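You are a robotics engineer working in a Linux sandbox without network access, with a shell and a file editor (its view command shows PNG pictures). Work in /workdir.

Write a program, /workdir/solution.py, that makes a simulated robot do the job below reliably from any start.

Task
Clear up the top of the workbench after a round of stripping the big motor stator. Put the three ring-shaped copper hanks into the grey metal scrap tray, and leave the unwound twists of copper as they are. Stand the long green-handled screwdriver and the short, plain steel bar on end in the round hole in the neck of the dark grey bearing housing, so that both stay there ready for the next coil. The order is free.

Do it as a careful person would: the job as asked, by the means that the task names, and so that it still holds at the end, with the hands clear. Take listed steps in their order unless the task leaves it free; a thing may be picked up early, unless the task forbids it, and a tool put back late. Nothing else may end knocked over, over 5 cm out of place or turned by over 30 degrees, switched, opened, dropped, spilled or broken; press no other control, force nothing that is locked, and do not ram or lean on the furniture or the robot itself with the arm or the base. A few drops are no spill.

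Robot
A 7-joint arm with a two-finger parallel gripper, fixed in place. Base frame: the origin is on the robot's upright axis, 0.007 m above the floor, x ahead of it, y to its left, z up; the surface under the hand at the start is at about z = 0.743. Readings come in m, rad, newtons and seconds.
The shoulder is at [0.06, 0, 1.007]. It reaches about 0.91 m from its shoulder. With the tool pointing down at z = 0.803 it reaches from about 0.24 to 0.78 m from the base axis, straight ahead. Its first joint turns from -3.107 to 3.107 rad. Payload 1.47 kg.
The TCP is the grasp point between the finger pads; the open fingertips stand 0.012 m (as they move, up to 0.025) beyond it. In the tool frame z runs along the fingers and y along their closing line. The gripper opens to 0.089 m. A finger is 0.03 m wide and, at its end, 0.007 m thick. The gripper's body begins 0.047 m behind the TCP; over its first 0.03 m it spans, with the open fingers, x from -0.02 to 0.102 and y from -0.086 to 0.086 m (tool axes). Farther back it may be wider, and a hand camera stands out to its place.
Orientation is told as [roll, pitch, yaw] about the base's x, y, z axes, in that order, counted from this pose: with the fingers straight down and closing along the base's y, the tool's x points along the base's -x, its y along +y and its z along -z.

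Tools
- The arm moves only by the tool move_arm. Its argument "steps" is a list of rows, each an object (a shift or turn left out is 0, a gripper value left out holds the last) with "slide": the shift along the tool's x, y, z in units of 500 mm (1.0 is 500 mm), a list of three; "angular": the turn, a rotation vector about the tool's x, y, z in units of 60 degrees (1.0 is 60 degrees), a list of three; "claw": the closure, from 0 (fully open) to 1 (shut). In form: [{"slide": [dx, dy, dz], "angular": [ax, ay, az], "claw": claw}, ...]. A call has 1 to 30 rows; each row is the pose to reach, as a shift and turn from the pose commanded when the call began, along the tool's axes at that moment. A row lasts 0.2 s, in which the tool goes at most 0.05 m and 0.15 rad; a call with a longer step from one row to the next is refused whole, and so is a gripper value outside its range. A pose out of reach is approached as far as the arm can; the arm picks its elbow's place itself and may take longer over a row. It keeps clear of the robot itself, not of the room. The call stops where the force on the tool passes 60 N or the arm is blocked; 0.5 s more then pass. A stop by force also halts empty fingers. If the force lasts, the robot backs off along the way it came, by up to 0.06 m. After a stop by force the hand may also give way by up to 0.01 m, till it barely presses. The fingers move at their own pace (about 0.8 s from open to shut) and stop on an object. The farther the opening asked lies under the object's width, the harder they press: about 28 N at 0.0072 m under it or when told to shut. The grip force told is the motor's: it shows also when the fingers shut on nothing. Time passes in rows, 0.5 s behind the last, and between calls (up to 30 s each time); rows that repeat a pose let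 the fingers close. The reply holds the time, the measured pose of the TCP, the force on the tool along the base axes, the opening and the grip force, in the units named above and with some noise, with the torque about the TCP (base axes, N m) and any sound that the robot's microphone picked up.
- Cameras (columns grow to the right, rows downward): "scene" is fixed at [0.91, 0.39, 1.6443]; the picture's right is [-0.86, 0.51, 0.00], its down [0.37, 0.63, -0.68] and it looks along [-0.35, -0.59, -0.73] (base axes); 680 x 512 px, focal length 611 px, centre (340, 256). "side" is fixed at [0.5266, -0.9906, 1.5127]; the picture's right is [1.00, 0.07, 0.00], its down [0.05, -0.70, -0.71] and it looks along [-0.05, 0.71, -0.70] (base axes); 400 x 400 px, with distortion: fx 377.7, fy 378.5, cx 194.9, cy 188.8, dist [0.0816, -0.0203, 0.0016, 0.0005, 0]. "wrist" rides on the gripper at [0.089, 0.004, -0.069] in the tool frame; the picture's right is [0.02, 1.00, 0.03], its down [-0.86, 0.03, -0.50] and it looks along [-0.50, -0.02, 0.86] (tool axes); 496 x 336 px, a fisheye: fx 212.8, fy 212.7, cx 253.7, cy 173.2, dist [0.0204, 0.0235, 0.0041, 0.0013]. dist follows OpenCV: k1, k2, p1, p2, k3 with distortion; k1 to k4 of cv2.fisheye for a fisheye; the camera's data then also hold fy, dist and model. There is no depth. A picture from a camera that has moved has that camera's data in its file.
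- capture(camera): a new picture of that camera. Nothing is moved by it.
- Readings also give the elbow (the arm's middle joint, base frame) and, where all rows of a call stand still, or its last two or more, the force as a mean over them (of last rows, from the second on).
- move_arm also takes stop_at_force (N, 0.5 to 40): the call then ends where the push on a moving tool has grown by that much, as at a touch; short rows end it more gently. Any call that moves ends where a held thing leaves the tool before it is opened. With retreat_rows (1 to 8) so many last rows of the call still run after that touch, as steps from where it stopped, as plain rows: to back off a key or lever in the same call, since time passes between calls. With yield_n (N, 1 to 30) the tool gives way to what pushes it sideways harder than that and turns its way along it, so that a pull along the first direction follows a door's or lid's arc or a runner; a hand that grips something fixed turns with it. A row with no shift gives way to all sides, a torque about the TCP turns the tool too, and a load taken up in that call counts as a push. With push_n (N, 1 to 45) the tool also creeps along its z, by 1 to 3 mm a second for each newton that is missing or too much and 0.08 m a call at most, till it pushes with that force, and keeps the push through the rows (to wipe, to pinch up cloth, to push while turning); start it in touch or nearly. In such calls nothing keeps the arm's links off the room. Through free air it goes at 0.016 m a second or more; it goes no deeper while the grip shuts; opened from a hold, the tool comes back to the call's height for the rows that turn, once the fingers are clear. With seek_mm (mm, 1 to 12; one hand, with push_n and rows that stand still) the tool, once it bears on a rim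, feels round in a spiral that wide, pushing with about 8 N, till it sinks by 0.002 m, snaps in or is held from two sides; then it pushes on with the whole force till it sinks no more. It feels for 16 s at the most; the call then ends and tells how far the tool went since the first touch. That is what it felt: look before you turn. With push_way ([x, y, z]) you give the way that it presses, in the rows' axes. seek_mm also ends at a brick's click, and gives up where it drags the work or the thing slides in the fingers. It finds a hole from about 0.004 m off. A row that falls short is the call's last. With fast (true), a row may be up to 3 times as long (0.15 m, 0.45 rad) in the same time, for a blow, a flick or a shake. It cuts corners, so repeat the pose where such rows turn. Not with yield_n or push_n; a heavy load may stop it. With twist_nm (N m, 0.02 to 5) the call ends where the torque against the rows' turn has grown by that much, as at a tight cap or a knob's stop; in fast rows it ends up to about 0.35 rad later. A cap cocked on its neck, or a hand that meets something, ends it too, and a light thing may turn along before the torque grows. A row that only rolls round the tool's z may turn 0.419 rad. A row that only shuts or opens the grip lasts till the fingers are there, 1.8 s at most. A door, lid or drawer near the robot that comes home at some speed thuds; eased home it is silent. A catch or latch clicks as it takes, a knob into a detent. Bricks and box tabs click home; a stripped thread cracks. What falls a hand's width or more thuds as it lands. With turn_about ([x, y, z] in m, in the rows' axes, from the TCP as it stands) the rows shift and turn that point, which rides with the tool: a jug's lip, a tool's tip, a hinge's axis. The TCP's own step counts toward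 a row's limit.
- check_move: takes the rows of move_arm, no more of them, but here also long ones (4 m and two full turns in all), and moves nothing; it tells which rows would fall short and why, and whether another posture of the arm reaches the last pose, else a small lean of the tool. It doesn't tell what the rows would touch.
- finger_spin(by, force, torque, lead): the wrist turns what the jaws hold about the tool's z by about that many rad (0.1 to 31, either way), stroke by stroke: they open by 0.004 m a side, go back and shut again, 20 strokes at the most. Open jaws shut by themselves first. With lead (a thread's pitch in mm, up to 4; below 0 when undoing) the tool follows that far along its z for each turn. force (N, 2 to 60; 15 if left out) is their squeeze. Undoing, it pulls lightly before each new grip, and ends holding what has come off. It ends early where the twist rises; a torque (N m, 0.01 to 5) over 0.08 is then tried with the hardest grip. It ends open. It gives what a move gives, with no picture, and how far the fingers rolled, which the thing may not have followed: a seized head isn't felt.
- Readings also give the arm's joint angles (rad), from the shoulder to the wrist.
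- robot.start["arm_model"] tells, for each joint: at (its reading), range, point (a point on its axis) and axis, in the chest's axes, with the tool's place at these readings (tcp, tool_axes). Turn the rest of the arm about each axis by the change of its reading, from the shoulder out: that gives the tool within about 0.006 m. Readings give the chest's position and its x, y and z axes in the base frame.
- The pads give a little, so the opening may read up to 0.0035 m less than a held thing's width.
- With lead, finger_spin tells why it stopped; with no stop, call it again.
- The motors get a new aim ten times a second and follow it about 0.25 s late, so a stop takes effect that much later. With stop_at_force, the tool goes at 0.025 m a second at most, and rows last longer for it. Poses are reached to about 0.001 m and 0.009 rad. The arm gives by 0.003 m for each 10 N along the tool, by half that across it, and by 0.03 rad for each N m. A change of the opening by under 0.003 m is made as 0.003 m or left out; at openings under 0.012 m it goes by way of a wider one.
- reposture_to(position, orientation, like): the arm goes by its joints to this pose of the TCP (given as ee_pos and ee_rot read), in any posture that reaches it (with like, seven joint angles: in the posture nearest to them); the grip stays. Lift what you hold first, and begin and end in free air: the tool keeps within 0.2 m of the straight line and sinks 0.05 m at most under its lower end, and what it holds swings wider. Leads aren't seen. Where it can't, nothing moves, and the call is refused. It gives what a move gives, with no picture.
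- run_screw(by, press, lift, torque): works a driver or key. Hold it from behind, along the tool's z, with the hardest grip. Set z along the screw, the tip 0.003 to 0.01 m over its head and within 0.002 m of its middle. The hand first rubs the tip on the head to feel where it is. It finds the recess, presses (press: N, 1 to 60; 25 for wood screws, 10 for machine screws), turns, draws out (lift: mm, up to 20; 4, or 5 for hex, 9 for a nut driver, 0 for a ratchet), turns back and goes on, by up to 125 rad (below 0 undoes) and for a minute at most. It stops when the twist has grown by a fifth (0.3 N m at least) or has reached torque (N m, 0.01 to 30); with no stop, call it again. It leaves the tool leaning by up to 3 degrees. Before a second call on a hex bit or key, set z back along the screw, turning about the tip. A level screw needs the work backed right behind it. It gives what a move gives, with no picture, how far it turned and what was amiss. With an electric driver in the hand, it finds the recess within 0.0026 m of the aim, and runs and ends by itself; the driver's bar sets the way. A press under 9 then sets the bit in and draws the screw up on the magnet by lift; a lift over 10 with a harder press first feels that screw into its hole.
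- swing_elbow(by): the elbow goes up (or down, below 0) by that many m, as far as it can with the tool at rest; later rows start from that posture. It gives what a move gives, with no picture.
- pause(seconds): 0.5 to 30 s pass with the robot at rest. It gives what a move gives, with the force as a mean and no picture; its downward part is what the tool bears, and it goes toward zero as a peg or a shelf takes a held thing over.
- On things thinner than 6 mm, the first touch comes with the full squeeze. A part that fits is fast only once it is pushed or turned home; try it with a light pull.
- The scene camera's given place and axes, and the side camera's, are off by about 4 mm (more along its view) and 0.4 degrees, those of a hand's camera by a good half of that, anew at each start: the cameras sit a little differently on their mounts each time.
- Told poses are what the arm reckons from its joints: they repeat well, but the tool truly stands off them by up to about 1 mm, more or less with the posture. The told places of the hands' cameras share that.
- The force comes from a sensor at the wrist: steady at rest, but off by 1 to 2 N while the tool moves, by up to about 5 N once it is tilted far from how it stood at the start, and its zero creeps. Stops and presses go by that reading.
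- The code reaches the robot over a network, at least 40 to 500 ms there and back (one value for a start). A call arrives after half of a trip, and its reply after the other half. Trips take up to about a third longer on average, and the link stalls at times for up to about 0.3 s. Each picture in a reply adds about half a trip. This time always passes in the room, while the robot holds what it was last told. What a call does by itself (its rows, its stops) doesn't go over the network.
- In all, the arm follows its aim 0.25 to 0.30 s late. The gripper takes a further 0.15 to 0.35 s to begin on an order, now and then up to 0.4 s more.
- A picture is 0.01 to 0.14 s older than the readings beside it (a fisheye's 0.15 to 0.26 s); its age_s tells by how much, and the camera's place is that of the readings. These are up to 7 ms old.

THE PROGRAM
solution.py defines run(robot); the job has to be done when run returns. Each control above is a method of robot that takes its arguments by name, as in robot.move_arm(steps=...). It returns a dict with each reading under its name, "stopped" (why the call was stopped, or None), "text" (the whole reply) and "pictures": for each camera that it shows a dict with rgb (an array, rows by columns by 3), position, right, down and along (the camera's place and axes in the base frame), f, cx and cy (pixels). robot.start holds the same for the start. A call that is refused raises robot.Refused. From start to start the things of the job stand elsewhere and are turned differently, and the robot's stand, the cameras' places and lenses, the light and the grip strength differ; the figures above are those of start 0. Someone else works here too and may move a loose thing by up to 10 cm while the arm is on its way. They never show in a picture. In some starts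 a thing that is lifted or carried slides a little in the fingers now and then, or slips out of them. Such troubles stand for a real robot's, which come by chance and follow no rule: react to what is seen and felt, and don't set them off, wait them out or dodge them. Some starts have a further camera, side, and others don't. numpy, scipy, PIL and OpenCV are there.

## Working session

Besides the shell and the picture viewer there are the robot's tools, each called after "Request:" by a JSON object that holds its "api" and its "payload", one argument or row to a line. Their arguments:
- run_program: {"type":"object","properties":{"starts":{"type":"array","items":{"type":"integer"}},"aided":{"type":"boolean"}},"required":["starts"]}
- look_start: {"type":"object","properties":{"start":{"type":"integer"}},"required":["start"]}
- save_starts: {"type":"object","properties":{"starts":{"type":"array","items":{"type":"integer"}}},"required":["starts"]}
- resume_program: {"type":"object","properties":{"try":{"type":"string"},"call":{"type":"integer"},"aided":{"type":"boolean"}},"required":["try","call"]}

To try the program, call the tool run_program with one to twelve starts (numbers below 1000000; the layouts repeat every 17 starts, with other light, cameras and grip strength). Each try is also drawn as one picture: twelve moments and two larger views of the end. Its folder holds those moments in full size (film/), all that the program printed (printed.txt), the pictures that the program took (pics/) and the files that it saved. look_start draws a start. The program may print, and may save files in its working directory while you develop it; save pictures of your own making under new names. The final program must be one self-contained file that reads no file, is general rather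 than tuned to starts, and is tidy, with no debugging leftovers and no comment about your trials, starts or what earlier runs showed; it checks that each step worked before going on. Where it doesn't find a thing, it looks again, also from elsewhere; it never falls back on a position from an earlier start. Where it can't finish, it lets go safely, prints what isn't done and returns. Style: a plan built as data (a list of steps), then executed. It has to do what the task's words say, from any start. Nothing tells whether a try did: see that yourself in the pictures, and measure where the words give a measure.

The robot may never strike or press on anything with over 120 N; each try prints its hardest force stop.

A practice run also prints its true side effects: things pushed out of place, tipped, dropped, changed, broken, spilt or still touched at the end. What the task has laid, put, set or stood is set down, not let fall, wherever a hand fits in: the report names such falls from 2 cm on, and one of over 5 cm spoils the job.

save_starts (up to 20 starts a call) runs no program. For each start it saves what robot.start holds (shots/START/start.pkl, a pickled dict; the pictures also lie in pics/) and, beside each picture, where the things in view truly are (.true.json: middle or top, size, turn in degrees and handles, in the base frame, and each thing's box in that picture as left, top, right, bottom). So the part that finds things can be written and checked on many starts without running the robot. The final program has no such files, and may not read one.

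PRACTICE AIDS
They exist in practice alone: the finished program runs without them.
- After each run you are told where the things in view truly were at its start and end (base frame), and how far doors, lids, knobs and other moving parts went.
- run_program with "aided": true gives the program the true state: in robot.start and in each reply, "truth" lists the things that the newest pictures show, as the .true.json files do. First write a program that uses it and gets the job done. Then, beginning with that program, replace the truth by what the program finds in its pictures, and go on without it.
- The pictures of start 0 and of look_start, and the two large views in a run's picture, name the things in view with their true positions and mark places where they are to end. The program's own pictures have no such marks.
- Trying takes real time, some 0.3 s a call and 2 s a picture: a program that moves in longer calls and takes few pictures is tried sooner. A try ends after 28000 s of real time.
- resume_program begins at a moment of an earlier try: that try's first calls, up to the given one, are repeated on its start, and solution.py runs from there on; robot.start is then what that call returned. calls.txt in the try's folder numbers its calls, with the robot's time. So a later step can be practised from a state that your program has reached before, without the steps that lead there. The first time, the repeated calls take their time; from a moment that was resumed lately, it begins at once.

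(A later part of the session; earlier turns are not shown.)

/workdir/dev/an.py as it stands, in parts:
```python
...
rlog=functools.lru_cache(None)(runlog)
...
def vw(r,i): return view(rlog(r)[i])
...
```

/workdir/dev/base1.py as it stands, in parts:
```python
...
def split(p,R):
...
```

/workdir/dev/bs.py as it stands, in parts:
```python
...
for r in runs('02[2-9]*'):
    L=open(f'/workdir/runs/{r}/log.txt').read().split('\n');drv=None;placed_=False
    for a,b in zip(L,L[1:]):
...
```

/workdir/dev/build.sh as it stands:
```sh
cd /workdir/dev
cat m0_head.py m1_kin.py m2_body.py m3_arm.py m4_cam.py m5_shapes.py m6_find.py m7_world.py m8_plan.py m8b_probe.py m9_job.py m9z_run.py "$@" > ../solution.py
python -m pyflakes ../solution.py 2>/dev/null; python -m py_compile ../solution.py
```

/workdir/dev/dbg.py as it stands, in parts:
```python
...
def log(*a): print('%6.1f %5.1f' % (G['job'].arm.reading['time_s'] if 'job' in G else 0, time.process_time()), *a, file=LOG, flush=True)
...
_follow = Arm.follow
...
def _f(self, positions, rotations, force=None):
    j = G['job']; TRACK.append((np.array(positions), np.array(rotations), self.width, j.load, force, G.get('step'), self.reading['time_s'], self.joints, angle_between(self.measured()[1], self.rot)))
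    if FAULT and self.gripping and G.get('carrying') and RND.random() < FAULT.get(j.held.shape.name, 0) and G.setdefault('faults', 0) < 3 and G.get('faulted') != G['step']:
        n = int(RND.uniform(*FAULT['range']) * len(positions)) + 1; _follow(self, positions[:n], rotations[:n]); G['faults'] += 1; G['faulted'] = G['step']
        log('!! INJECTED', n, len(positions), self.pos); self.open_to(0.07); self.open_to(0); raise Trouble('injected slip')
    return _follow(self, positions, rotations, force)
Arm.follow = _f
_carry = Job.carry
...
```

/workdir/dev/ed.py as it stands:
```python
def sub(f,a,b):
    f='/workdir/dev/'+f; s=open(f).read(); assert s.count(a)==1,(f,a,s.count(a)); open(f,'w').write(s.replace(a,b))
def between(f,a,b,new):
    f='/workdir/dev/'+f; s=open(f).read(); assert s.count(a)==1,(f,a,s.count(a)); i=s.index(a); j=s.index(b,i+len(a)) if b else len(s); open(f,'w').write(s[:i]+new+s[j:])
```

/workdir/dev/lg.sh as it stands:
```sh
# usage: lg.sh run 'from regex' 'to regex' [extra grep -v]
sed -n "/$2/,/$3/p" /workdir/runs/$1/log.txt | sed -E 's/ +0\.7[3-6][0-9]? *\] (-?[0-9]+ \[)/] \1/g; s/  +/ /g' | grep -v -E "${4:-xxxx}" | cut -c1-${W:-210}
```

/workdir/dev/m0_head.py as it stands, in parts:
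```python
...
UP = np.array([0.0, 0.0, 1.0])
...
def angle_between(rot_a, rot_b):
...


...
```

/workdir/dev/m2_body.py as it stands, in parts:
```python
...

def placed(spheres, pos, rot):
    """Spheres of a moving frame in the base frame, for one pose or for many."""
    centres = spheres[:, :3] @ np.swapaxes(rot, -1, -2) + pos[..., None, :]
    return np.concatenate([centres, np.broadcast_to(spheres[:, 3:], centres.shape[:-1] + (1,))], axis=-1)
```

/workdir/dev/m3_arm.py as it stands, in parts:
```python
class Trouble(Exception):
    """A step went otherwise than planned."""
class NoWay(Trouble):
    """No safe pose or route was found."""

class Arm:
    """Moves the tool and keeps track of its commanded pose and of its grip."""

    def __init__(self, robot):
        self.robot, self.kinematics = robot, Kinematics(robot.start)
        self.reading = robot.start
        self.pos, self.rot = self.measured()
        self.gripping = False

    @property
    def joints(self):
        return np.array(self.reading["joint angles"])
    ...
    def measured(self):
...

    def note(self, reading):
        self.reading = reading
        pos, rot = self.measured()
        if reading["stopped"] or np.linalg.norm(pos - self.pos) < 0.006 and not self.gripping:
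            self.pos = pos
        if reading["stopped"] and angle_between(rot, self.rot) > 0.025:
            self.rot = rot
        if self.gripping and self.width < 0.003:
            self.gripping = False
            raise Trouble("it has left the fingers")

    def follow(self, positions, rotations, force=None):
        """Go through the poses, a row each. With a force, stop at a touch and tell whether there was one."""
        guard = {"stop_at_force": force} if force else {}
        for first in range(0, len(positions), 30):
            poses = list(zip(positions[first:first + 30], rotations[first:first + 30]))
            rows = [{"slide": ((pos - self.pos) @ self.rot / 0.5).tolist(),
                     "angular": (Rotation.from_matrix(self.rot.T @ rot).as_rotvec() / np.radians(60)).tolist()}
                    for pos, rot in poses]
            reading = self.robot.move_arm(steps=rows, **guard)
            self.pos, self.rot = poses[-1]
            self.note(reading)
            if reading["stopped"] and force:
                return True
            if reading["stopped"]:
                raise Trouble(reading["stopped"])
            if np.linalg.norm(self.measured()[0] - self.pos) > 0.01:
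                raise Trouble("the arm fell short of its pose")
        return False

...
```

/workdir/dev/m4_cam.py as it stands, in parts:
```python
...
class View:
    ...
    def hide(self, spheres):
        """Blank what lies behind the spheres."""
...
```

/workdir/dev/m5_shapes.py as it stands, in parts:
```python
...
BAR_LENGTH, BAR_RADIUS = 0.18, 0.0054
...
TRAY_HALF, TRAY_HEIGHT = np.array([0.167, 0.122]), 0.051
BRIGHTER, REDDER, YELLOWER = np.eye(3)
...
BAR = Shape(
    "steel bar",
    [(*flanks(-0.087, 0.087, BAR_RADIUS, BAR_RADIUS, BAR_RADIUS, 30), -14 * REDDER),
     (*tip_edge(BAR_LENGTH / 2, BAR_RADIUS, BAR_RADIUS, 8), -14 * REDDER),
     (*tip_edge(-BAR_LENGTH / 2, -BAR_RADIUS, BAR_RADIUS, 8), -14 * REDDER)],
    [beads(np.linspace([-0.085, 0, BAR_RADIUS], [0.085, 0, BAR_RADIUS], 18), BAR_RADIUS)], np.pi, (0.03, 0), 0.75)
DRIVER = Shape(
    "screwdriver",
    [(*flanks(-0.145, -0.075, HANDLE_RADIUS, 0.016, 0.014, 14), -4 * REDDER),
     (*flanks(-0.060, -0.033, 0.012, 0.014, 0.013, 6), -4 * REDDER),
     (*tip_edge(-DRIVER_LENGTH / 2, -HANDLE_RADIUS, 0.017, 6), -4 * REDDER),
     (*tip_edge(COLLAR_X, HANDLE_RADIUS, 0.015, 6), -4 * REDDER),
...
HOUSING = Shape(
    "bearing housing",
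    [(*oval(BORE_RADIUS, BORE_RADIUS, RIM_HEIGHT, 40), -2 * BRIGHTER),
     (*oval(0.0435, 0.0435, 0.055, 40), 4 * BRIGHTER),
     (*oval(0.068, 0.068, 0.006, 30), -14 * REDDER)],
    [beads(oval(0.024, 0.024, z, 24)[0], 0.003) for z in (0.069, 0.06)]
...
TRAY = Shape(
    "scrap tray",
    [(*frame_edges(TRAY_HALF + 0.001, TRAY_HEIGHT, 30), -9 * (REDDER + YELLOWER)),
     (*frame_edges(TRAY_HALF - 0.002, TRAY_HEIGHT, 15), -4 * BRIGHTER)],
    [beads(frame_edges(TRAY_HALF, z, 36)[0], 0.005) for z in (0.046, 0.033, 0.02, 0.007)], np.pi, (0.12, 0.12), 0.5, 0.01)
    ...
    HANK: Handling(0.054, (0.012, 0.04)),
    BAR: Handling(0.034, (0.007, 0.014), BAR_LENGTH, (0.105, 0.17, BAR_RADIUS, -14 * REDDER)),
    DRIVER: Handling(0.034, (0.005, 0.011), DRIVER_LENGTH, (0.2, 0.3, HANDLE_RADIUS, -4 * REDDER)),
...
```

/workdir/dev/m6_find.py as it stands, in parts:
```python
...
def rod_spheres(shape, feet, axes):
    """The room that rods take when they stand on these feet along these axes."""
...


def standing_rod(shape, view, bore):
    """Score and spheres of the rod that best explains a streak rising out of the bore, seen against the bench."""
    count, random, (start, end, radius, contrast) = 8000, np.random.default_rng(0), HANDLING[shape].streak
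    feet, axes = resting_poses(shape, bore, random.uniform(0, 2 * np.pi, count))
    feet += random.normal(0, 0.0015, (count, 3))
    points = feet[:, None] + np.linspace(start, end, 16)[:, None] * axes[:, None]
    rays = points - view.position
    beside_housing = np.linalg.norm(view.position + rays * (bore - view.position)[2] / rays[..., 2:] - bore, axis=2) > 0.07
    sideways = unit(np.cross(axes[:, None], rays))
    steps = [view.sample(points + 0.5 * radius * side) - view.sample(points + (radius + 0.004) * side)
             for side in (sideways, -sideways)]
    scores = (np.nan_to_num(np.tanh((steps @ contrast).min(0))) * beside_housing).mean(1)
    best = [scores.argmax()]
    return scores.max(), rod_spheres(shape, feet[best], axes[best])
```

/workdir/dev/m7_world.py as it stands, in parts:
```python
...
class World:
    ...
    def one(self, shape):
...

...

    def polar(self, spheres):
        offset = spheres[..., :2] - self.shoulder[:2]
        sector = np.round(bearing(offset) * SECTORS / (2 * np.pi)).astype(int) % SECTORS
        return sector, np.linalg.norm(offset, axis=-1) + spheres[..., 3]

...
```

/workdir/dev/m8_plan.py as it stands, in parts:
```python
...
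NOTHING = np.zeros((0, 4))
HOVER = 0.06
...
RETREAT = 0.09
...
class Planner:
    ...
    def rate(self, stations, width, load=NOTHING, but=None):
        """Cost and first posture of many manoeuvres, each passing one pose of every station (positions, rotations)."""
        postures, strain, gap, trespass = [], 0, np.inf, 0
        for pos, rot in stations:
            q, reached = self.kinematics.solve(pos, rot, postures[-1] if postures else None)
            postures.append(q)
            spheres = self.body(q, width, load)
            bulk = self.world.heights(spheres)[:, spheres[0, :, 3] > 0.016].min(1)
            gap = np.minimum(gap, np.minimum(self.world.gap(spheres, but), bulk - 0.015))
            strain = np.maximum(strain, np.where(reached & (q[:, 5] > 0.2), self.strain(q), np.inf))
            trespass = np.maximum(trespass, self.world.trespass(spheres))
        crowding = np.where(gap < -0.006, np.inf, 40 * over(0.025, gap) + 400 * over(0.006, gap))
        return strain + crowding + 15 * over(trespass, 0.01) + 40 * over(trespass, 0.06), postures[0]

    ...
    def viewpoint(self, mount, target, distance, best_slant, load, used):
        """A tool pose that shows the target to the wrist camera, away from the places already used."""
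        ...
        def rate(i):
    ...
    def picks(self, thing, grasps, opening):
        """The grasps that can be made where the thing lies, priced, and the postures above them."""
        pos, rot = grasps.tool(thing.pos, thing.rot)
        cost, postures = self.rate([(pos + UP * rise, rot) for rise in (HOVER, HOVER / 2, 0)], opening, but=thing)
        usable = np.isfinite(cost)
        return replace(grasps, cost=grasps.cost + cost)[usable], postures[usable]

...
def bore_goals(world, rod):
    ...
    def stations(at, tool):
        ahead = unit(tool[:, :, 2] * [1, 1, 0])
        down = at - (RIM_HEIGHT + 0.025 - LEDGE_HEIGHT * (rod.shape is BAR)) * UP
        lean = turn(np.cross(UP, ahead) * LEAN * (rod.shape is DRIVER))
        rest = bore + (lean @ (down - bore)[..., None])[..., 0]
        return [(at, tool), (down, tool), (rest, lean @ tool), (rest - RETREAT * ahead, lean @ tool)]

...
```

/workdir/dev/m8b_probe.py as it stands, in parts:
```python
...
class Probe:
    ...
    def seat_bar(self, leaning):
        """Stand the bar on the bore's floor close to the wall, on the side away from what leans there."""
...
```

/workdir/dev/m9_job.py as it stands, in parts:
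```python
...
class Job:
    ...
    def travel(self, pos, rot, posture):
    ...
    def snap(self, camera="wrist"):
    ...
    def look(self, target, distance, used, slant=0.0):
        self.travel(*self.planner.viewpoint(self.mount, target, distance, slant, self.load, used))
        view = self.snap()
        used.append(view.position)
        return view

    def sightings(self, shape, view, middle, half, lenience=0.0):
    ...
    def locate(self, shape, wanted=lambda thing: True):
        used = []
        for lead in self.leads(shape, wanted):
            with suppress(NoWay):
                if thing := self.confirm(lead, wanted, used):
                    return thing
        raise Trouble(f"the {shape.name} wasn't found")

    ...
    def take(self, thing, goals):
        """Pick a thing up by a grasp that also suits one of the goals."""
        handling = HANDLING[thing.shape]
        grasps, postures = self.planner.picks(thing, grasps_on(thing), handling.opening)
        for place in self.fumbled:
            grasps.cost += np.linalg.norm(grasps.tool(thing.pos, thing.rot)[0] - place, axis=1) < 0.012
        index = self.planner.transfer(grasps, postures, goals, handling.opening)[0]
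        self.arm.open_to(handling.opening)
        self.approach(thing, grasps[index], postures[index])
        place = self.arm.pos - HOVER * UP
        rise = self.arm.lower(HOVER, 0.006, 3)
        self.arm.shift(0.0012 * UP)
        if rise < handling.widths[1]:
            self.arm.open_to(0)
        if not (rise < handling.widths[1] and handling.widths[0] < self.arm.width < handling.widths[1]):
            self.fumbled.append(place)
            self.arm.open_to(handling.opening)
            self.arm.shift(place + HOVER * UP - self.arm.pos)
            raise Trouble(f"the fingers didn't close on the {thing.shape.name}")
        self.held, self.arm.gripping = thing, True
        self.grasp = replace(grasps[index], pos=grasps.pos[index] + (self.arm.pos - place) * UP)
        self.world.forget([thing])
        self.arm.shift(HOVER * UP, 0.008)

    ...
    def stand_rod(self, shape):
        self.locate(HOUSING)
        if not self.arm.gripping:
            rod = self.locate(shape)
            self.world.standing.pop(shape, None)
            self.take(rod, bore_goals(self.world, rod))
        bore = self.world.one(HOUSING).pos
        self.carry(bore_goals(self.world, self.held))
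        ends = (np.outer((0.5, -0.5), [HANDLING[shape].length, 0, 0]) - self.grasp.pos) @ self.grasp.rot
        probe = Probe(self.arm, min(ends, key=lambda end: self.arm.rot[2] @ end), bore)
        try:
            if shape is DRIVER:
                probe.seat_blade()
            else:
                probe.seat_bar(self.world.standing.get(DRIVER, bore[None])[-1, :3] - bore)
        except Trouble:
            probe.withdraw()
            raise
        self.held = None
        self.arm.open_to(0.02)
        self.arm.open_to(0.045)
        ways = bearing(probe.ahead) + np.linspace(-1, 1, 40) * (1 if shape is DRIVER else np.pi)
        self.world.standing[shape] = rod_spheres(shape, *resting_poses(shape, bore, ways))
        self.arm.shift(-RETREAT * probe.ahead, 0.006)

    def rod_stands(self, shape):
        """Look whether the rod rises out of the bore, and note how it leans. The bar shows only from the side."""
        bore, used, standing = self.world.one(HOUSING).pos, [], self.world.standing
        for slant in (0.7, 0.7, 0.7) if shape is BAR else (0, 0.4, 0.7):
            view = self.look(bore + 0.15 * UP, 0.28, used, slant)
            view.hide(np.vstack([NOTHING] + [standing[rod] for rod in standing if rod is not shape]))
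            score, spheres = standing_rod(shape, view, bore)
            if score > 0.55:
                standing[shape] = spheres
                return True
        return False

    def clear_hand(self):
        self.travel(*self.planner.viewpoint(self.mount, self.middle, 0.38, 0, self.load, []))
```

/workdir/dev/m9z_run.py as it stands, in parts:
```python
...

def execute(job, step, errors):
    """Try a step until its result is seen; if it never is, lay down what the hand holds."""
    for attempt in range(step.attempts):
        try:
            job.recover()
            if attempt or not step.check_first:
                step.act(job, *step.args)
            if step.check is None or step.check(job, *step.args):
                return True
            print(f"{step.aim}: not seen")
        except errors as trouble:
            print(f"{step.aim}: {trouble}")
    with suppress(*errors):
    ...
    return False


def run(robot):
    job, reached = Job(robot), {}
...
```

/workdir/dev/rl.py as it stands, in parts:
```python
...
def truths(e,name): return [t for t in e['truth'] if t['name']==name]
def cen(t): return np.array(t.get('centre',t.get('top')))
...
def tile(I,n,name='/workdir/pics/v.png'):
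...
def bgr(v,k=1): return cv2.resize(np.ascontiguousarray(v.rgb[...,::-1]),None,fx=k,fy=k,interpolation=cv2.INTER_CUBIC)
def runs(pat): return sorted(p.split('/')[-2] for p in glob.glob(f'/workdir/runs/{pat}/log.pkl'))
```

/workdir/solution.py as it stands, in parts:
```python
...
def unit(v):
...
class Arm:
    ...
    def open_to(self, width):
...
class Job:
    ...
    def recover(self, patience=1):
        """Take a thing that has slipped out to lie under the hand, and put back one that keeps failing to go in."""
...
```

```bash
cd /workdir/dev; python - <<'E'
from ed import *
between('m3_arm.py','    def note(self, reading):','    def follow(','''    def note(self, reading):
        """Take in a reply; returns whether the tool has reached its commanded pose."""
        self.reading = reading
        pos, rot = self.measured()
        off, askew = np.linalg.norm(pos - self.pos), angle_between(rot, self.rot)
        if reading["stopped"] or off > 0.006 or not self.gripping:
            self.pos = pos
        if askew > 0.025:
            self.rot = rot
        if self.gripping and self.width < self.least_width:
            self.least_width = None
            raise Trouble("it has left the fingers")
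        return off < 0.01 and askew < 0.04

''')
sub('m3_arm.py','''        self.gripping = False

    @property
    def joints''','''        self.least_width = None

    @property
    def gripping(self):
        return self.least_width is not None

    @property
    def joints''')
sub('m3_arm.py','''            self.note(reading)
            if reading["stopped"] and force:''','''            reached = self.note(reading)
            if reading["stopped"] and force:''')
sub('m3_arm.py','''            if np.linalg.norm(self.measured()[0] - self.pos) > 0.01:
                raise Trouble("the arm fell short of its pose")''','''            if not reached:
                raise NoWay("the arm fell short of its pose")''')
sub('m3_arm.py','''        self.gripping = False
        self.note(self.robot.move_arm''','''        self.least_width = None
        self.note(self.robot.move_arm''')
sub('m3_arm.py','''class Arm:''','''class Missing(Trouble):
    """A thing wasn't found lying anywhere."""


class Arm:''')
sub('m2_body.py','''def placed(''','''def jaw_spheres(width):
    """The room between the fingers, where nothing but the thing to be taken may be."""
    return np.array([(0, y, z, 0.012) for y in np.linspace(-0.3, 0.3, 5) * width for z in (0.012, -0.008, -0.028)])


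def placed(''')
sub('m8_plan.py','''        cost, postures = self.rate([(pos + UP * rise, rot) for rise in (HOVER, HOVER / 2, 0)], opening, but=thing)
''','''        stations = [(pos + UP * rise, rot) for rise in (HOVER, HOVER / 2, 0)]
        cost, postures = self.rate(stations, opening, jaw_spheres(opening), but=thing)
''')
sub('m8_plan.py','reached & (q[:, 5] > 0.2), self','reached & (q[:, 3] > 0.6) & (q[:, 5] > 0.2), self')
sub('m8_plan.py','''        return [(at, tool), (down, tool), (rest, lean @ tool), (rest - RETREAT * ahead, lean @ tool)]''','''        return [(at, tool), (down, tool), (down - RETREAT * ahead, tool), (rest, lean @ tool)]''')
sub('m9_job.py','''        self.held, self.arm.gripping = thing, True''','''        self.held, self.arm.least_width = thing, 0.7 * handling.widths[0]''')
sub('m9_job.py','''        self.travel(*self.planner.viewpoint(self.mount, target, distance, slant, self.load, used))
        view = self.snap()
        used.append(view.position)
        return view
''','''        pos, rot, posture = self.planner.viewpoint(self.mount, target, distance, slant, self.load, used)
        used.append(pos + rot @ self.mount[0])
        self.travel(pos, rot, posture)
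        return self.snap()
''')
sub('m9_job.py','''        raise Trouble(f"the {shape.name} wasn't found")''','''        raise Missing(f"the {shape.name} wasn't found")''')
between('m9_job.py','    def rod_stands(self, shape):','    def clear_hand','''    def rod_stands(self, shape):
        """Look whether the rod rises out of the bore, and note how it leans.

        The bar shows only from the side, and not from where the screwdriver is in line with it.
        """
        bore, standing = self.world.one(HOUSING).pos, self.world.standing
        used = [bore + 0.36 * UP + way * self.world.lean_of(DRIVER) for way in (0.18, -0.18) if shape is BAR]
        for slant in (0.7, 0.7, 0.7) if shape is BAR else (0, 0.4, 0.7):
            with suppress(NoWay):
                view = self.look(bore + 0.15 * UP, 0.28, used, slant)
                view.hide(np.vstack([NOTHING] + [standing[rod] for rod in standing if rod is not shape]))
                score, spheres = standing_rod(shape, view, bore)
                if score > 0.6:
                    standing[shape] = spheres
                    return True
        return False

''')
sub('m9_job.py','''probe.seat_bar(self.world.standing.get(DRIVER, bore[None])[-1, :3] - bore)''','''probe.seat_bar(self.world.lean_of(DRIVER))''')
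E
grep -n "standing.get\|def rod_spheres" -A4 m6_find.py m9_job.py | head; python - <<'E'
import sys; sys.path.insert(0,'/workdir/dev')
from rl import *
print(rod_spheres(DRIVER,np.zeros((1,3)),UP[None])[[0,-1]])
E
grep -h -E "standing s|sidle" ../runs/025_start17/log.txt ../runs/025_start18/log.txt | cut -c1-120
```

```text
m6_find.py:84:def rod_spheres(shape, feet, axes):
m6_find.py-85-    """The room that rods take when they stand on these feet along these axes."""
m6_find.py-86-    along = HANDLING[shape].length / 2 - shape.body[:, 0]
m6_find.py-87-    return np.vstack([np.column_stack([foot + np.outer(along, axis), shape.body[:, 3]]) for foot, axis in zip(feet, axes)])
m6_find.py-88-
[[0.    0.    0.31  0.015]
 [0.    0.    0.005 0.005]]
 447.9  24.2 sidle [[ 0.013 -0.022  0.   ]] -> True tip [ 0.009 -0.016  0.025] [0.1, 0.8, -3.0]
 455.6  24.3 sidle [[-0.013  0.022 -0.   ]] -> True tip [-0.005  0.008  0.025] [0.8, 0.4, -2.8]
 463.1  24.3 sidle [[ 0.002 -0.004  0.025]] -> False tip [ 0.002 -0.004  0.024] [0.6, 0.4, -2.9]
 486.8  24.4 standing screwdriver 1.00 way 22 lean 159
 530.2  25.4 sidle [[-0.018  0.018 -0.   ]] -> True tip [-0.008  0.009  0.052] [0.6, 0.0, -2.0]
 548.6  25.5 standing steel bar 0.70 way -9 lean 179
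 560.6  26.0 standing screwdriver 0.79 way 25 lean 162
 565.4  26.1 standing steel bar 0.44 way 18 lean 175
 569.9  26.2 standing steel bar 0.76 way 29 lean 178
 424.8  24.3 sidle [[ 0.025 -0.     0.   ]] -> True tip [0.011 0.    0.022] [-0.3, 0.3, -1.7]
 432.0  24.3 sidle [[-0.025  0.     0.   ]] -> True tip [-0.016 -0.     0.022] [0.3, -0.1, -1.5]
 438.2  24.3 sidle [[-0.002 -0.     0.022]] -> False tip [-0.002 -0.     0.021] [-0.4, 0.2, -1.8]
 460.3  24.4 standing screwdriver 1.00 way 84 lean 160
 502.6  25.4 sidle [[-0.025  0.    -0.   ]] -> True tip [-0.018 -0.     0.051] [0.5, 0.1, -1.1]
 518.5  25.6 standing steel bar 0.31 way -38 lean 156
 522.9  25.7 standing steel bar 0.63 way -69 lean 178
 534.1  26.1 standing screwdriver 1.00 way 84 lean 160
 537.7  26.2 standing steel bar 0.36 way -26 lean 157
 542.7  26.3 standing steel bar 0.61 way -71 lean 179
```

```bash
cd /workdir/dev; python - <<'E'
from ed import *
sub('m7_world.py','''    def polar(''','''    def lean_of(self, rod):
        """The level direction in which a rod leans out of the bore; zero if it isn't there."""
        bore = self.one(HOUSING).pos
        return unit((self.standing.get(rod, bore[None])[:, :3].mean(0) - bore) * [1, 1, 0])

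    def polar(''')
sub('m5_shapes.py','(0.105, 0.17, BAR_RADIUS, -14 * REDDER)','(0.105, 0.17, BAR_RADIUS, -10 * REDDER - 4 * BRIGHTER)')
between('m6_find.py','    scores = (np.nan_to_num(np.tanh((steps','    best = [scores','''    votes = np.where(beside_housing, np.tanh((steps @ contrast).min(0)), np.nan)
    scores = np.nansum(votes, 1) / np.maximum(np.isfinite(votes).sum(1), 12)
''')
between('m9z_run.py','def execute(','def run(','''def attempt(job, step):
    """Act and check. A thing that lies nowhere may be in its place already, which the check will tell."""
    job.recover()
    with suppress(Missing if step.check else ()):
        step.act(job, *step.args)
    return step.check is None or step.check(job, *step.args)


def execute(job, step, errors):
    """Try a step until its result is seen; if it never is, lay down what the hand holds."""
    for count in range(step.attempts):
        try:
            if step.check(job, *step.args) if step.check_first and not count else attempt(job, step):
                return True
            print(f"{step.aim}: not seen")
        except errors as trouble:
            print(f"{step.aim}: {trouble}")
    with suppress(*errors):
        job.recover(patience=0)
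    return False


''')
between('dbg.py',"    if FAULT and self.gripping","Arm.follow = _f",'''    if FAULT and self.gripping and G.get('carrying') and RND.random() < FAULT.get(j.held.shape.name, 0) and G.setdefault('faults', 0) < FAULT.get('max', 3) and G.get('faulted') != G['step']:
        n = int(RND.uniform(*FAULT['range']) * len(positions)) + 1
        if 'wall' in FAULT:
            tray = j.world.one(TRAY); mid = np.array([p - R @ j.grasp.rot.T @ j.grasp.pos for p, R in zip(positions, rotations)])
            d = (np.abs((mid - tray.pos) @ tray.rot)[:, :2] - TRAY_HALF * tray.size).max(1); want = RND.uniform(*FAULT['wall'])
            n = int(np.argmax(d < want + 0.012)) + 1 if (d < want + 0.012).any() else 0
        if n:
            _follow(self, positions[:n], rotations[:n]); G['faults'] += 1; G['faulted'] = G['step']
            log('!! INJECTED', n, len(positions), self.pos, *(['%.3f' % d[n - 1]] if 'wall' in FAULT else [])); self.open_to(0.07); self.open_to(0); raise Trouble('injected slip')
    try: return _follow(self, positions, rotations, force)
    except NoWay: log('!! SHORT', positions[-1], self.measured()[0], self.joints, self.reading['text'][:400].replace('\\n', ' | ')); raise
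''')
E
cat > f2.py <<'E'
FAULT = {'hank': 1, 'range': (0, 1), 'wall': (-0.05, 0.06)}
PLAN = PLAN[:9] + PLAN[-1:]
E
sh build.sh dbg.py f2.py; tail -3 ../solution.py
```

```text
    finally: pickle.dump(TRACK, open('track.pkl', 'wb')); pickle.dump(PICS, open('log.pkl', 'wb')); print('t=%.0f pics=%d cpu=%.0f top=%.4f' % (G['job'].arm.reading['time_s'], len(PICS), time.process_time(), G['job'].world.top))
FAULT = {'hank': 1, 'range': (0, 1), 'wall': (-0.05, 0.06)}
PLAN = PLAN[:9] + PLAN[-1:]
```

Request:
{"api": "run_program", "payload": {
  "starts": [24,31,19,21,22,23],
  "aided": true
}}

```text
start 24: the program ran to its end; ended at 348 s after 188 calls; force stops 0; side effects: none; picture: runs/026_start24/film.png
truly, at the start (base frame, m): tied copper hank middle [0.24, 0.411, 0.763], turned 174.0 degrees; copper scrap tray top [0.276, 0.658, 0.755], turned -84.0 degrees; tied copper hank middle [0.259, 0.269, 0.763], turned -82.0 degrees; tied copper hank middle [0.391, 0.228, 0.763], turned -93.0 degrees; flat screwdriver middle [0.421, 0.093, 0.765], turned 70.0 degrees; bearing housing bore top [0.285, 0.094, 0.768], turned -103.0 degrees; steel bar middle [0.404, 0.315, 0.758], turned -6.0 degrees; pulled copper coil middle [0.434, 0.426, 0.762]; bearing housing middle [0.285, 0.094, 0.789], turned -103.0 degrees; half drawn copper coil middle [0.558, 0.275, 0.789]; burnt copper coil middle [0.611, 0.528, 0.976]; burnt copper coil middle [0.646, 0.488, 1.012]; motor stator middle [0.673, 0.454, 0.962], turned -55.0 degrees; burnt copper coil middle [0.694, 0.428, 0.999]; burnt copper coil middle [0.597, 0.556, 0.914]; burnt copper coil middle [0.597, 0.547, 0.876]
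truly, at the end (base frame, m): tied copper hank middle [0.322, 0.592, 0.766], turned -144.0 degrees; copper scrap tray top [0.276, 0.659, 0.755], turned -84.0 degrees; tied copper hank middle [0.212, 0.665, 0.766], turned -84.0 degrees; tied copper hank middle [0.325, 0.729, 0.766], turned -115.0 degrees; flat screwdriver middle [0.421, 0.093, 0.765], turned 70.0 degrees; bearing housing bore top [0.285, 0.094, 0.768], turned -103.0 degrees; steel bar middle [0.404, 0.315, 0.758], turned -6.0 degrees; bearing housing middle [0.285, 0.094, 0.789], turned -103.0 degrees; pulled copper coil middle [0.434, 0.426, 0.762]; half drawn copper coil middle [0.558, 0.275, 0.789]; copper scrap tray middle [0.276, 0.659, 0.779], turned -84.0 degrees; burnt copper coil middle [0.611, 0.528, 0.976]
truly, parts that move: press lever turns from 0 (shut) to 100 (open) degrees: -0 at the start, -0 to -0 on the way, -0 at the end; press ram slides from 0 (shut) to 38 (open) mm: -0 at the start, -0 to -0 on the way, -0 at the end
1 of 3 hanks in the tray: injected slip
1 of 3 hanks in the tray: it has left the fingers
1 of 3 hanks in the tray: it has left the fingers
2 of 3 hanks in the tray: injected slip
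3 of 3 hanks in the tray: injected slip
3 of 3 hanks in the tray: it has left the fingers
Not done: the screwdriver standing in the housing; the steel bar standing in the housing
t=348 pics=31 cpu=19 top=0.7537

start 31: the program ran to its end; ended at 456 s after 283 calls; force stops 0; side effects: none; picture: runs/026_start31/film.png
truly, at the start (base frame, m): tied copper hank middle [0.152, 0.596, 0.768], turned 43.0 degrees; copper scrap tray top [-0.02, 0.776, 0.76], turned -41.0 degrees; tied copper hank middle [0.226, 0.482, 0.768], turned -28.0 degrees; tied copper hank middle [0.356, 0.523, 0.768], turned -47.0 degrees; flat screwdriver middle [0.477, 0.468, 0.769], turned 114.0 degrees; bearing housing bore top [0.379, 0.372, 0.772], turned -32.0 degrees; steel bar middle [0.309, 0.615, 0.762], turned 37.0 degrees; press lever middle [0.565, 0.199, 0.936], turned to -0.0 degrees (shut 0.0, open 100.0); bearing housing middle [0.379, 0.372, 0.793], turned -32.0 degrees; 21 mm shim ring middle [0.564, 0.414, 0.759], turned -35.0 degrees; rubber sealing ring middle [0.58, 0.347, 0.759], turned -41.0 degrees; bolt and nut middle [0.599, 0.29, 0.776], turned 120.0 degrees; bolt and nut middle [0.583, 0.237, 0.774], turned 131.0 degrees; press ram middle [0.628, 0.123, 0.859], slid to -0.0 (shut 0.0, open 0.038); bolt and nut middle [0.631, 0.308, 0.765], turned -58.0 degrees; marker pen middle [0.66, 0.28, 0.765], turned -125.0 degrees
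truly, at the end (base frame, m): tied copper hank middle [0.003, 0.689, 0.771], turned 137.0 degrees; copper scrap tray top [-0.02, 0.776, 0.76], turned -41.0 degrees; tied copper hank middle [0.038, 0.659, 0.805], turned -40.0 degrees; tied copper hank middle [-0.101, 0.781, 0.771], turned 142.0 degrees; flat screwdriver middle [0.477, 0.468, 0.769], turned 114.0 degrees; bearing housing bore top [0.379, 0.372, 0.772], turned -32.0 degrees; steel bar middle [0.309, 0.615, 0.762], turned 37.0 degrees; pulled copper coil middle [0.254, 0.716, 0.766]; bearing housing middle [0.379, 0.372, 0.793], turned -32.0 degrees; half drawn copper coil middle [0.448, 0.692, 0.793]; copper scrap tray middle [-0.02, 0.776, 0.785], turned -41.0 degrees; burnt copper coil middle [0.313, 0.912, 0.98]; burnt copper coil middle [0.283, 0.923, 0.918]; burnt copper coil middle [0.29, 0.917, 0.88]
truly, parts that move: press lever turns from 0 (shut) to 100 (open) degrees: -0 at the start, -0 to -0 on the way, -0 at the end; press ram slides from 0 (shut) to 38 (open) mm: -0 at the start, -0 to -0 on the way, -0 at the end
1 of 3 hanks in the tray: injected slip
2 of 3 hanks in the tray: injected slip
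3 of 3 hanks in the tray: not seen
3 of 3 hanks in the tray: the hank isn't where it was
3 of 3 hanks in the tray: the hank isn't where it was
3 of 3 hanks in the tray: the hank isn't where it was
3 of 3 hanks in the tray: the fingers didn't close on the hank
3 of 3 hanks in the tray: no free pose is in reach
Not done: 3 of 3 hanks in the tray; the screwdriver standing in the housing; the steel bar standing in the housing
t=456 pics=78 cpu=34 top=0.7575

start 19: the program ran to its end; ended at 453 s after 198 calls; force stops 0; side effects: none; picture: runs/026_start19/film.png
truly, at the start (base frame, m): tied copper hank middle [0.674, -0.293, 0.754], turned -68.0 degrees; copper scrap tray top [0.858, -0.129, 0.745], turned -137.0 degrees; tied copper hank middle [0.553, -0.388, 0.754], turned -153.0 degrees; tied copper hank middle [0.576, -0.51, 0.754], turned -130.0 degrees; flat screwdriver middle [0.517, -0.613, 0.755], turned 17.0 degrees; bearing housing bore top [0.424, -0.507, 0.759], turned -135.0 degrees; steel bar middle [0.684, -0.463, 0.748], turned -59.0 degrees; bearing housing middle [0.424, -0.507, 0.779], turned -135.0 degrees
truly, at the end (base frame, m): tied copper hank middle [0.796, -0.224, 0.756], turned -38.0 degrees; copper scrap tray top [0.852, -0.136, 0.745], turned -136.0 degrees; tied copper hank middle [0.885, -0.056, 0.756], turned 140.0 degrees; tied copper hank middle [0.832, -0.132, 0.756], turned -13.0 degrees; flat screwdriver middle [0.517, -0.613, 0.755], turned 17.0 degrees; bearing housing bore top [0.424, -0.507, 0.759], turned -135.0 degrees; steel bar middle [0.684, -0.463, 0.748], turned -59.0 degrees; bearing housing middle [0.424, -0.507, 0.779], turned -135.0 degrees; pulled copper coil middle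 [0.792, -0.42, 0.752]; half drawn copper coil middle [0.745, -0.61, 0.779]
truly, parts that move: press lever turns from 0 (shut) to 100 (open) degrees: -0 at the start, -0 to -0 on the way, -0 at the end
1 of 3 hanks in the tray: injected slip
2 of 3 hanks in the tray: the fingers didn't close on the hank
2 of 3 hanks in the tray: injected slip
2 of 3 hanks in the tray: not seen
3 of 3 hanks in the tray: injected slip
Not done: the screwdriver standing in the housing; the steel bar standing in the housing
t=453 pics=33 cpu=21 top=0.7440

start 21: the program ran to its end; ended at 475 s after 276 calls; force stops 0; side effects: hank on the floor; hank was dropped, not set down; tied copper hank was let fall 78 cm into its place; picture: runs/026_start21/film.png
truly, at the start (base frame, m): tied copper hank middle [0.275, 0.626, 0.752], turned 33.0 degrees; copper scrap tray top [0.125, 0.826, 0.744], turned -50.0 degrees; tied copper hank middle [0.305, 0.488, 0.752], turned 115.0 degrees; tied copper hank middle [0.446, 0.515, 0.752], turned -47.0 degrees; flat screwdriver middle [0.561, 0.438, 0.753], turned 103.0 degrees; steel bar middle [0.423, 0.613, 0.747], turned 28.0 degrees
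truly, at the end (base frame, m): tied copper hank middle [0.134, 0.734, 0.755], turned 99.0 degrees; copper scrap tray top [0.123, 0.829, 0.744], turned -50.0 degrees; tied copper hank middle [0.062, 0.284, 0.002], turned 153.0 degrees; tied copper hank middle [0.216, 0.809, 0.755], turned -83.0 degrees; flat screwdriver middle [0.561, 0.438, 0.753], turned 103.0 degrees; bearing housing bore top [0.462, 0.351, 0.757], turned -40.0 degrees; steel bar middle [0.423, 0.613, 0.747], turned 28.0 degrees; bearing housing middle [0.462, 0.351, 0.778], turned -40.0 degrees; pulled copper coil middle [0.386, 0.722, 0.75]; half drawn copper coil middle [0.573, 0.666, 0.777]; burnt copper coil middle [0.476, 0.905, 0.965]
truly, parts that move: press lever turns from 0 (shut) to 100 (open) degrees: -0 at the start, -0 to -0 on the way, -0 at the end; press ram slides from 0 (shut) to 38 (open) mm: -0 at the start, -0 to -0 on the way, -0 at the end
1 of 3 hanks in the tray: injected slip
2 of 3 hanks in the tray: injected slip
3 of 3 hanks in the tray: not seen
3 of 3 hanks in the tray: not seen
3 of 3 hanks in the tray: not seen
3 of 3 hanks in the tray: not seen
3 of 3 hanks in the tray: not seen
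3 of 3 hanks in the tray: not seen
Not done: 3 of 3 hanks in the tray; the screwdriver standing in the housing; the steel bar standing in the housing
t=474 pics=80 cpu=34 top=0.7423

start 22: the program ran to its end; ended at 302 s after 169 calls; force stops 0; side effects: none; picture: runs/026_start22/film.png
truly, at the start (base frame, m): tied copper hank middle [0.549, 0.37, 0.77], turned -15.0 degrees; copper scrap tray top [0.544, 0.64, 0.761], turned -90.0 degrees; tied copper hank middle [0.542, 0.217, 0.77], turned -84.0 degrees; tied copper hank middle [0.65, 0.185, 0.77], turned -91.0 degrees; flat screwdriver middle [0.683, 0.05, 0.77], turned 68.0 degrees; bearing housing bore top [0.551, 0.054, 0.774], turned -98.0 degrees; steel bar middle [0.681, 0.279, 0.764], turned -11.0 degrees; bearing housing middle [0.551, 0.054, 0.794], turned -98.0 degrees; pulled copper coil middle [0.72, 0.387, 0.767]
truly, at the end (base frame, m): tied copper hank middle [0.482, 0.564, 0.773], turned -61.0 degrees; copper scrap tray top [0.544, 0.639, 0.761], turned -90.0 degrees; tied copper hank middle [0.513, 0.692, 0.773], turned 52.0 degrees; tied copper hank middle [0.61, 0.578, 0.773], turned -87.0 degrees; flat screwdriver middle [0.683, 0.05, 0.77], turned 68.0 degrees; bearing housing bore top [0.551, 0.054, 0.774], turned -98.0 degrees; steel bar middle [0.681, 0.279, 0.764], turned -11.0 degrees; bearing housing middle [0.551, 0.054, 0.794], turned -98.0 degrees; pulled copper coil middle [0.72, 0.387, 0.767]; half drawn copper coil middle [0.831, 0.227, 0.794]; burnt copper coil middle [0.905, 0.474, 0.981]
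truly, parts that move: press lever turns from 0 (shut) to 100 (open) degrees: -0 at the start, -0 to -0 on the way, -0 at the end; press ram slides from 0 (shut) to 38 (open) mm: -0 at the start, -0 to -0 on the way, -0 at the end
the bench found: the bench wasn't felt where it should be
1 of 3 hanks in the tray: injected slip
2 of 3 hanks in the tray: injected slip
3 of 3 hanks in the tray: injected slip
Not done: the screwdriver standing in the housing; the steel bar standing in the housing
t=302 pics=33 cpu=22 top=0.7579

start 23: the program ran to its end; ended at 307 s after 175 calls; force stops 0; side effects: none; picture: runs/026_start23/film.png
truly, at the start (base frame, m): tied copper hank middle [0.198, 0.637, 0.769], turned -144.0 degrees; copper scrap tray top [0.036, 0.822, 0.76], turned -42.0 degrees; tied copper hank middle [0.288, 0.499, 0.769], turned -49.0 degrees; tied copper hank middle [0.403, 0.555, 0.769], turned -33.0 degrees; flat screwdriver middle [0.526, 0.49, 0.769], turned 115.0 degrees; steel bar middle [0.36, 0.651, 0.763], turned 36.0 degrees
truly, at the end (base frame, m): tied copper hank middle [0.044, 0.724, 0.772], turned -46.0 degrees; copper scrap tray top [0.036, 0.824, 0.76], turned -43.0 degrees; tied copper hank middle [0.122, 0.813, 0.772], turned 134.0 degrees; tied copper hank middle [-0.008, 0.833, 0.772], turned -137.0 degrees; flat screwdriver middle [0.526, 0.49, 0.769], turned 115.0 degrees; steel bar middle [0.36, 0.651, 0.763], turned 36.0 degrees; bearing housing middle [0.434, 0.397, 0.794], turned -53.0 degrees; pulled copper coil middle [0.309, 0.754, 0.766]; half drawn copper coil middle [0.501, 0.724, 0.793]; press lever middle [0.605, 0.229, 0.937], turned to -0.0 degrees (shut 0.0, open 100.0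); rubber sealing ring middle [0.623, 0.375, 0.759], turned -42.0 degrees
truly, parts that move: press lever turns from 0 (shut) to 100 (open) degrees: -0 at the start, -0 to -0 on the way, -0 at the end; press ram slides from 0 (shut) to 38 (open) mm: -0 at the start, -0 to -0 on the way, -0 at the end
1 of 3 hanks in the tray: injected slip
2 of 3 hanks in the tray: injected slip
3 of 3 hanks in the tray: injected slip
3 of 3 hanks in the tray: not seen
Not done: the screwdriver standing in the housing; the steel bar standing in the housing
t=307 pics=30 cpu=20 top=0.7587
```

```bash
cd /workdir/dev; cat > inj.py <<'E'
from an import *
I=[]
for r in runs(sys.argv[1]):
    L=open(f'/workdir/runs/{r}/log.txt').read().split('\n');want=None
    for a in L:
        if 'INJECTED' in a: want=a.split()[-1]
        if want and 'PICTURE' in a:
            i=int(a.split()[3]);e=rlog(r)[i];v=vw(r,i);T=truths(e,'tied copper hank')
            im=bgr(v)[:280,90:410].copy();z=[cen(t)[2]-e['top'] for t in sorted(T,key=lambda t:np.linalg.norm((cen(t)-v.position)[:2]))][:1]
            cv2.putText(im,'%s #%d d=%s z=%s'%(r[9:],i,want,np.round(z,3)),(3,14),0,.5,(0,255,255));I.append(im);want=None
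tile(I[:20],4)
E
python inj.py '026*'; sh lg.sh 026_start22 'STEP the bench' 'END' 'PICTURE' | cut -c1-260
```

```text
 0.0 0.4 ==== STEP the bench found
 0.0 0.8 sightings [hank . [0.36 0. 1.007] 0.8000] -> [<hank [0.661 0.176] 92 [1.046 1.033] 0.75> <hank [0.559 0.364] 165 [0.991 1.039] 0.71> <hank [0.55 0.214] 93 [0.971 1.018] 0.67>]
 0.0 1.2 sightings [hank . [0.36 0. 1.007] 0.8000] -> [<hank [0.555 0.372] 164 [1.057 1.013] 0.84> <hank [0.544 0.219] 86 [0.941 1.009] 0.78> <hank [0.656 0.181] 84 [0.96 1.05] 0.69>]
 0.0 1.5 sightings [hank . [0.36 0. 1.007] 0.8000] -> [<hank [0.647 0.193] 89 [0.983 1.029] 0.93> <hank [0.538 0.227] 96 [1.012 1.021] 0.92> <hank [0.545 0.381] 163 [0.984 1.026] 0.84>]
 3.1 1.5 open_to 0.014 0.0135 [-0.3, -0.1, 0.0] 
 4.1 1.5 raise_elbow [] -> None
 7.8 1.6 travel [0.579 0.203 1.042] z [-0.082 0.273 -0.958] q [ 0.251 0.272 0.001 1.504 0.294 1.385 -1.506] dq 0.19
 8.9 1.6 sightings [bearing housing . [0.577 0.267 0.75 ] 0.4000] -> []
 8.9 2.1 sightings [screwdriver . [0.577 0.267 0.75 ] 0.4000] -> []
 8.9 2.2 sightings [steel bar . [0.577 0.267 0.75 ] 0.4000] -> [<steel bar [0.684 0.28] 169 [1.029 1. ] 0.95>]
 8.9 2.4 sightings [hank . [0.577 0.267 0.75 ] 0.4000] -> [<hank [0.55 0.372] 163 [1. 1.032] 0.96> <hank [0.543 0.215] 95 [1.039 1.028] 0.90> <hank [0.652 0.183] 87 [0.972 1.042] 0.80>]
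 12.0 2.4 travel [0.544 0.15 0.913] z [-0.073 0.283 -0.956] q [ 0.183 0.193 0.002 1.979 0.349 1.019 -1.649] dq 0.20
 13.1 2.6 sightings [hank . [0.543 0.215 0.75 ] 0.1500] -> [<hank [0.543 0.216] 97 [1.046 1.052] 0.94> <hank [0.654 0.185] 83 [0.96 1.053] 0.83>]
 13.1 2.6 sightings [steel bar . [0.684 0.28 0.75 ] 0.1200] -> [<steel bar [0.686 0.281] 169 [1.03 1. ] 0.97>]
 13.1 2.8 sightings [hank . [0.652 0.183 0.75 ] 0.1200] -> [<hank [0.543 0.216] 97 [1.046 1.052] 0.94> <hank [0.653 0.185] 85 [0.962 1.057] 0.83>]
 13.1 2.8 confirm [<hank [0.543 0.215] 95 [1.039 1.028] 0.90> . [[0.542 0.212 1.001]]] -> <hank [0.543 0.216] 97 [1.046 1.052] 0.94>
 16.0 2.8 travel [0.543 0.216 0.836] z [ 0. 0. -1.] q [ 0.42 0.358 -0. 1.973 0. 0.81 -1.797] dq 0.15
 24.1 2.8 open_to 0.014 0.0135 [0.0, 0.0, -0.3] 
 25.1 2.8 raise_elbow [] -> None
 27.3 2.9 travel [0.579 0.203 1.042] z [-0.082 0.273 -0.958] q [ 0.251 0.272 0.001 1.504 0.294 1.385 -1.506] dq 0.18
 28.5 2.9 sightings [bearing housing . [0.577 0.267 0.75 ] 0.4000] -> []
 28.5 3.4 sightings [screwdriver . [0.577 0.267 0.75 ] 0.4000] -> []
 28.5 3.5 sightings [steel bar . [0.577 0.267 0.75 ] 0.4000] -> [<steel bar [0.685 0.28] 169 [1.029 1. ] 0.95>]
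 28.5 3.7 sightings [hank . [0.577 0.267 0.75 ] 0.4000] -> [<hank [0.55 0.372] 163 [1.005 1.034] 0.97> <hank [0.533 0.245] 96 [1.046 1.03 ] 0.93> <hank [0.653 0.184] 86 [0.962 1.043] 0.78>]
 31.5 3.8 travel [0.545 0.152 0.913] z [-0.074 0.283 -0.956] q [ 0.186 0.195 0.002 1.975 0.349 1.019 -1.648] dq 0.18
 32.6 3.9 sightings [hank . [0.543 0.216 0.75 ] 0.1500] -> [<hank [0.533 0.247] 97 [1.043 1.049] 0.92> <hank [0.654 0.184] 81 [0.977 1.036] 0.84>]
 32.6 4.0 sightings [steel bar . [0.685 0.28 0.75 ] 0.1200] -> [<steel bar [0.687 0.281] 169 [1.029 1. ] 0.97> <steel bar [0.65 0.287] 169 [1.025 1. ] 0.80>]
 32.6 4.1 sightings [hank . [0.533 0.245 0.75 ] 0.1200] -> [<hank [0.533 0.247] 97 [1.043 1.048] 0.92> <hank [0.654 0.184] 81 [0.977 1.037] 0.84>]
 32.6 4.2 sightings [hank . [0.653 0.184 0.75 ] 0.1200] -> [<hank [0.533 0.247] 97 [1.043 1.048] 0.92> <hank [0.654 0.184] 81 [0.977 1.037] 0.84>]
 32.6 4.2 confirm [<hank [0.543 0.216] 97 [1.046 1.052] 0.94> . [[0.543 0.214 1.001]]] -> <hank [0.533 0.247] 97 [1.043 1.049] 0.92>
 35.5 4.2 travel [0.533 0.247 0.836] z [ 0. 0. -1.] q [ 0.481 0.371 -0. 1.955 0. 0.816 -1.727] dq 0.13
 44.9 4.3 ==== END True
```

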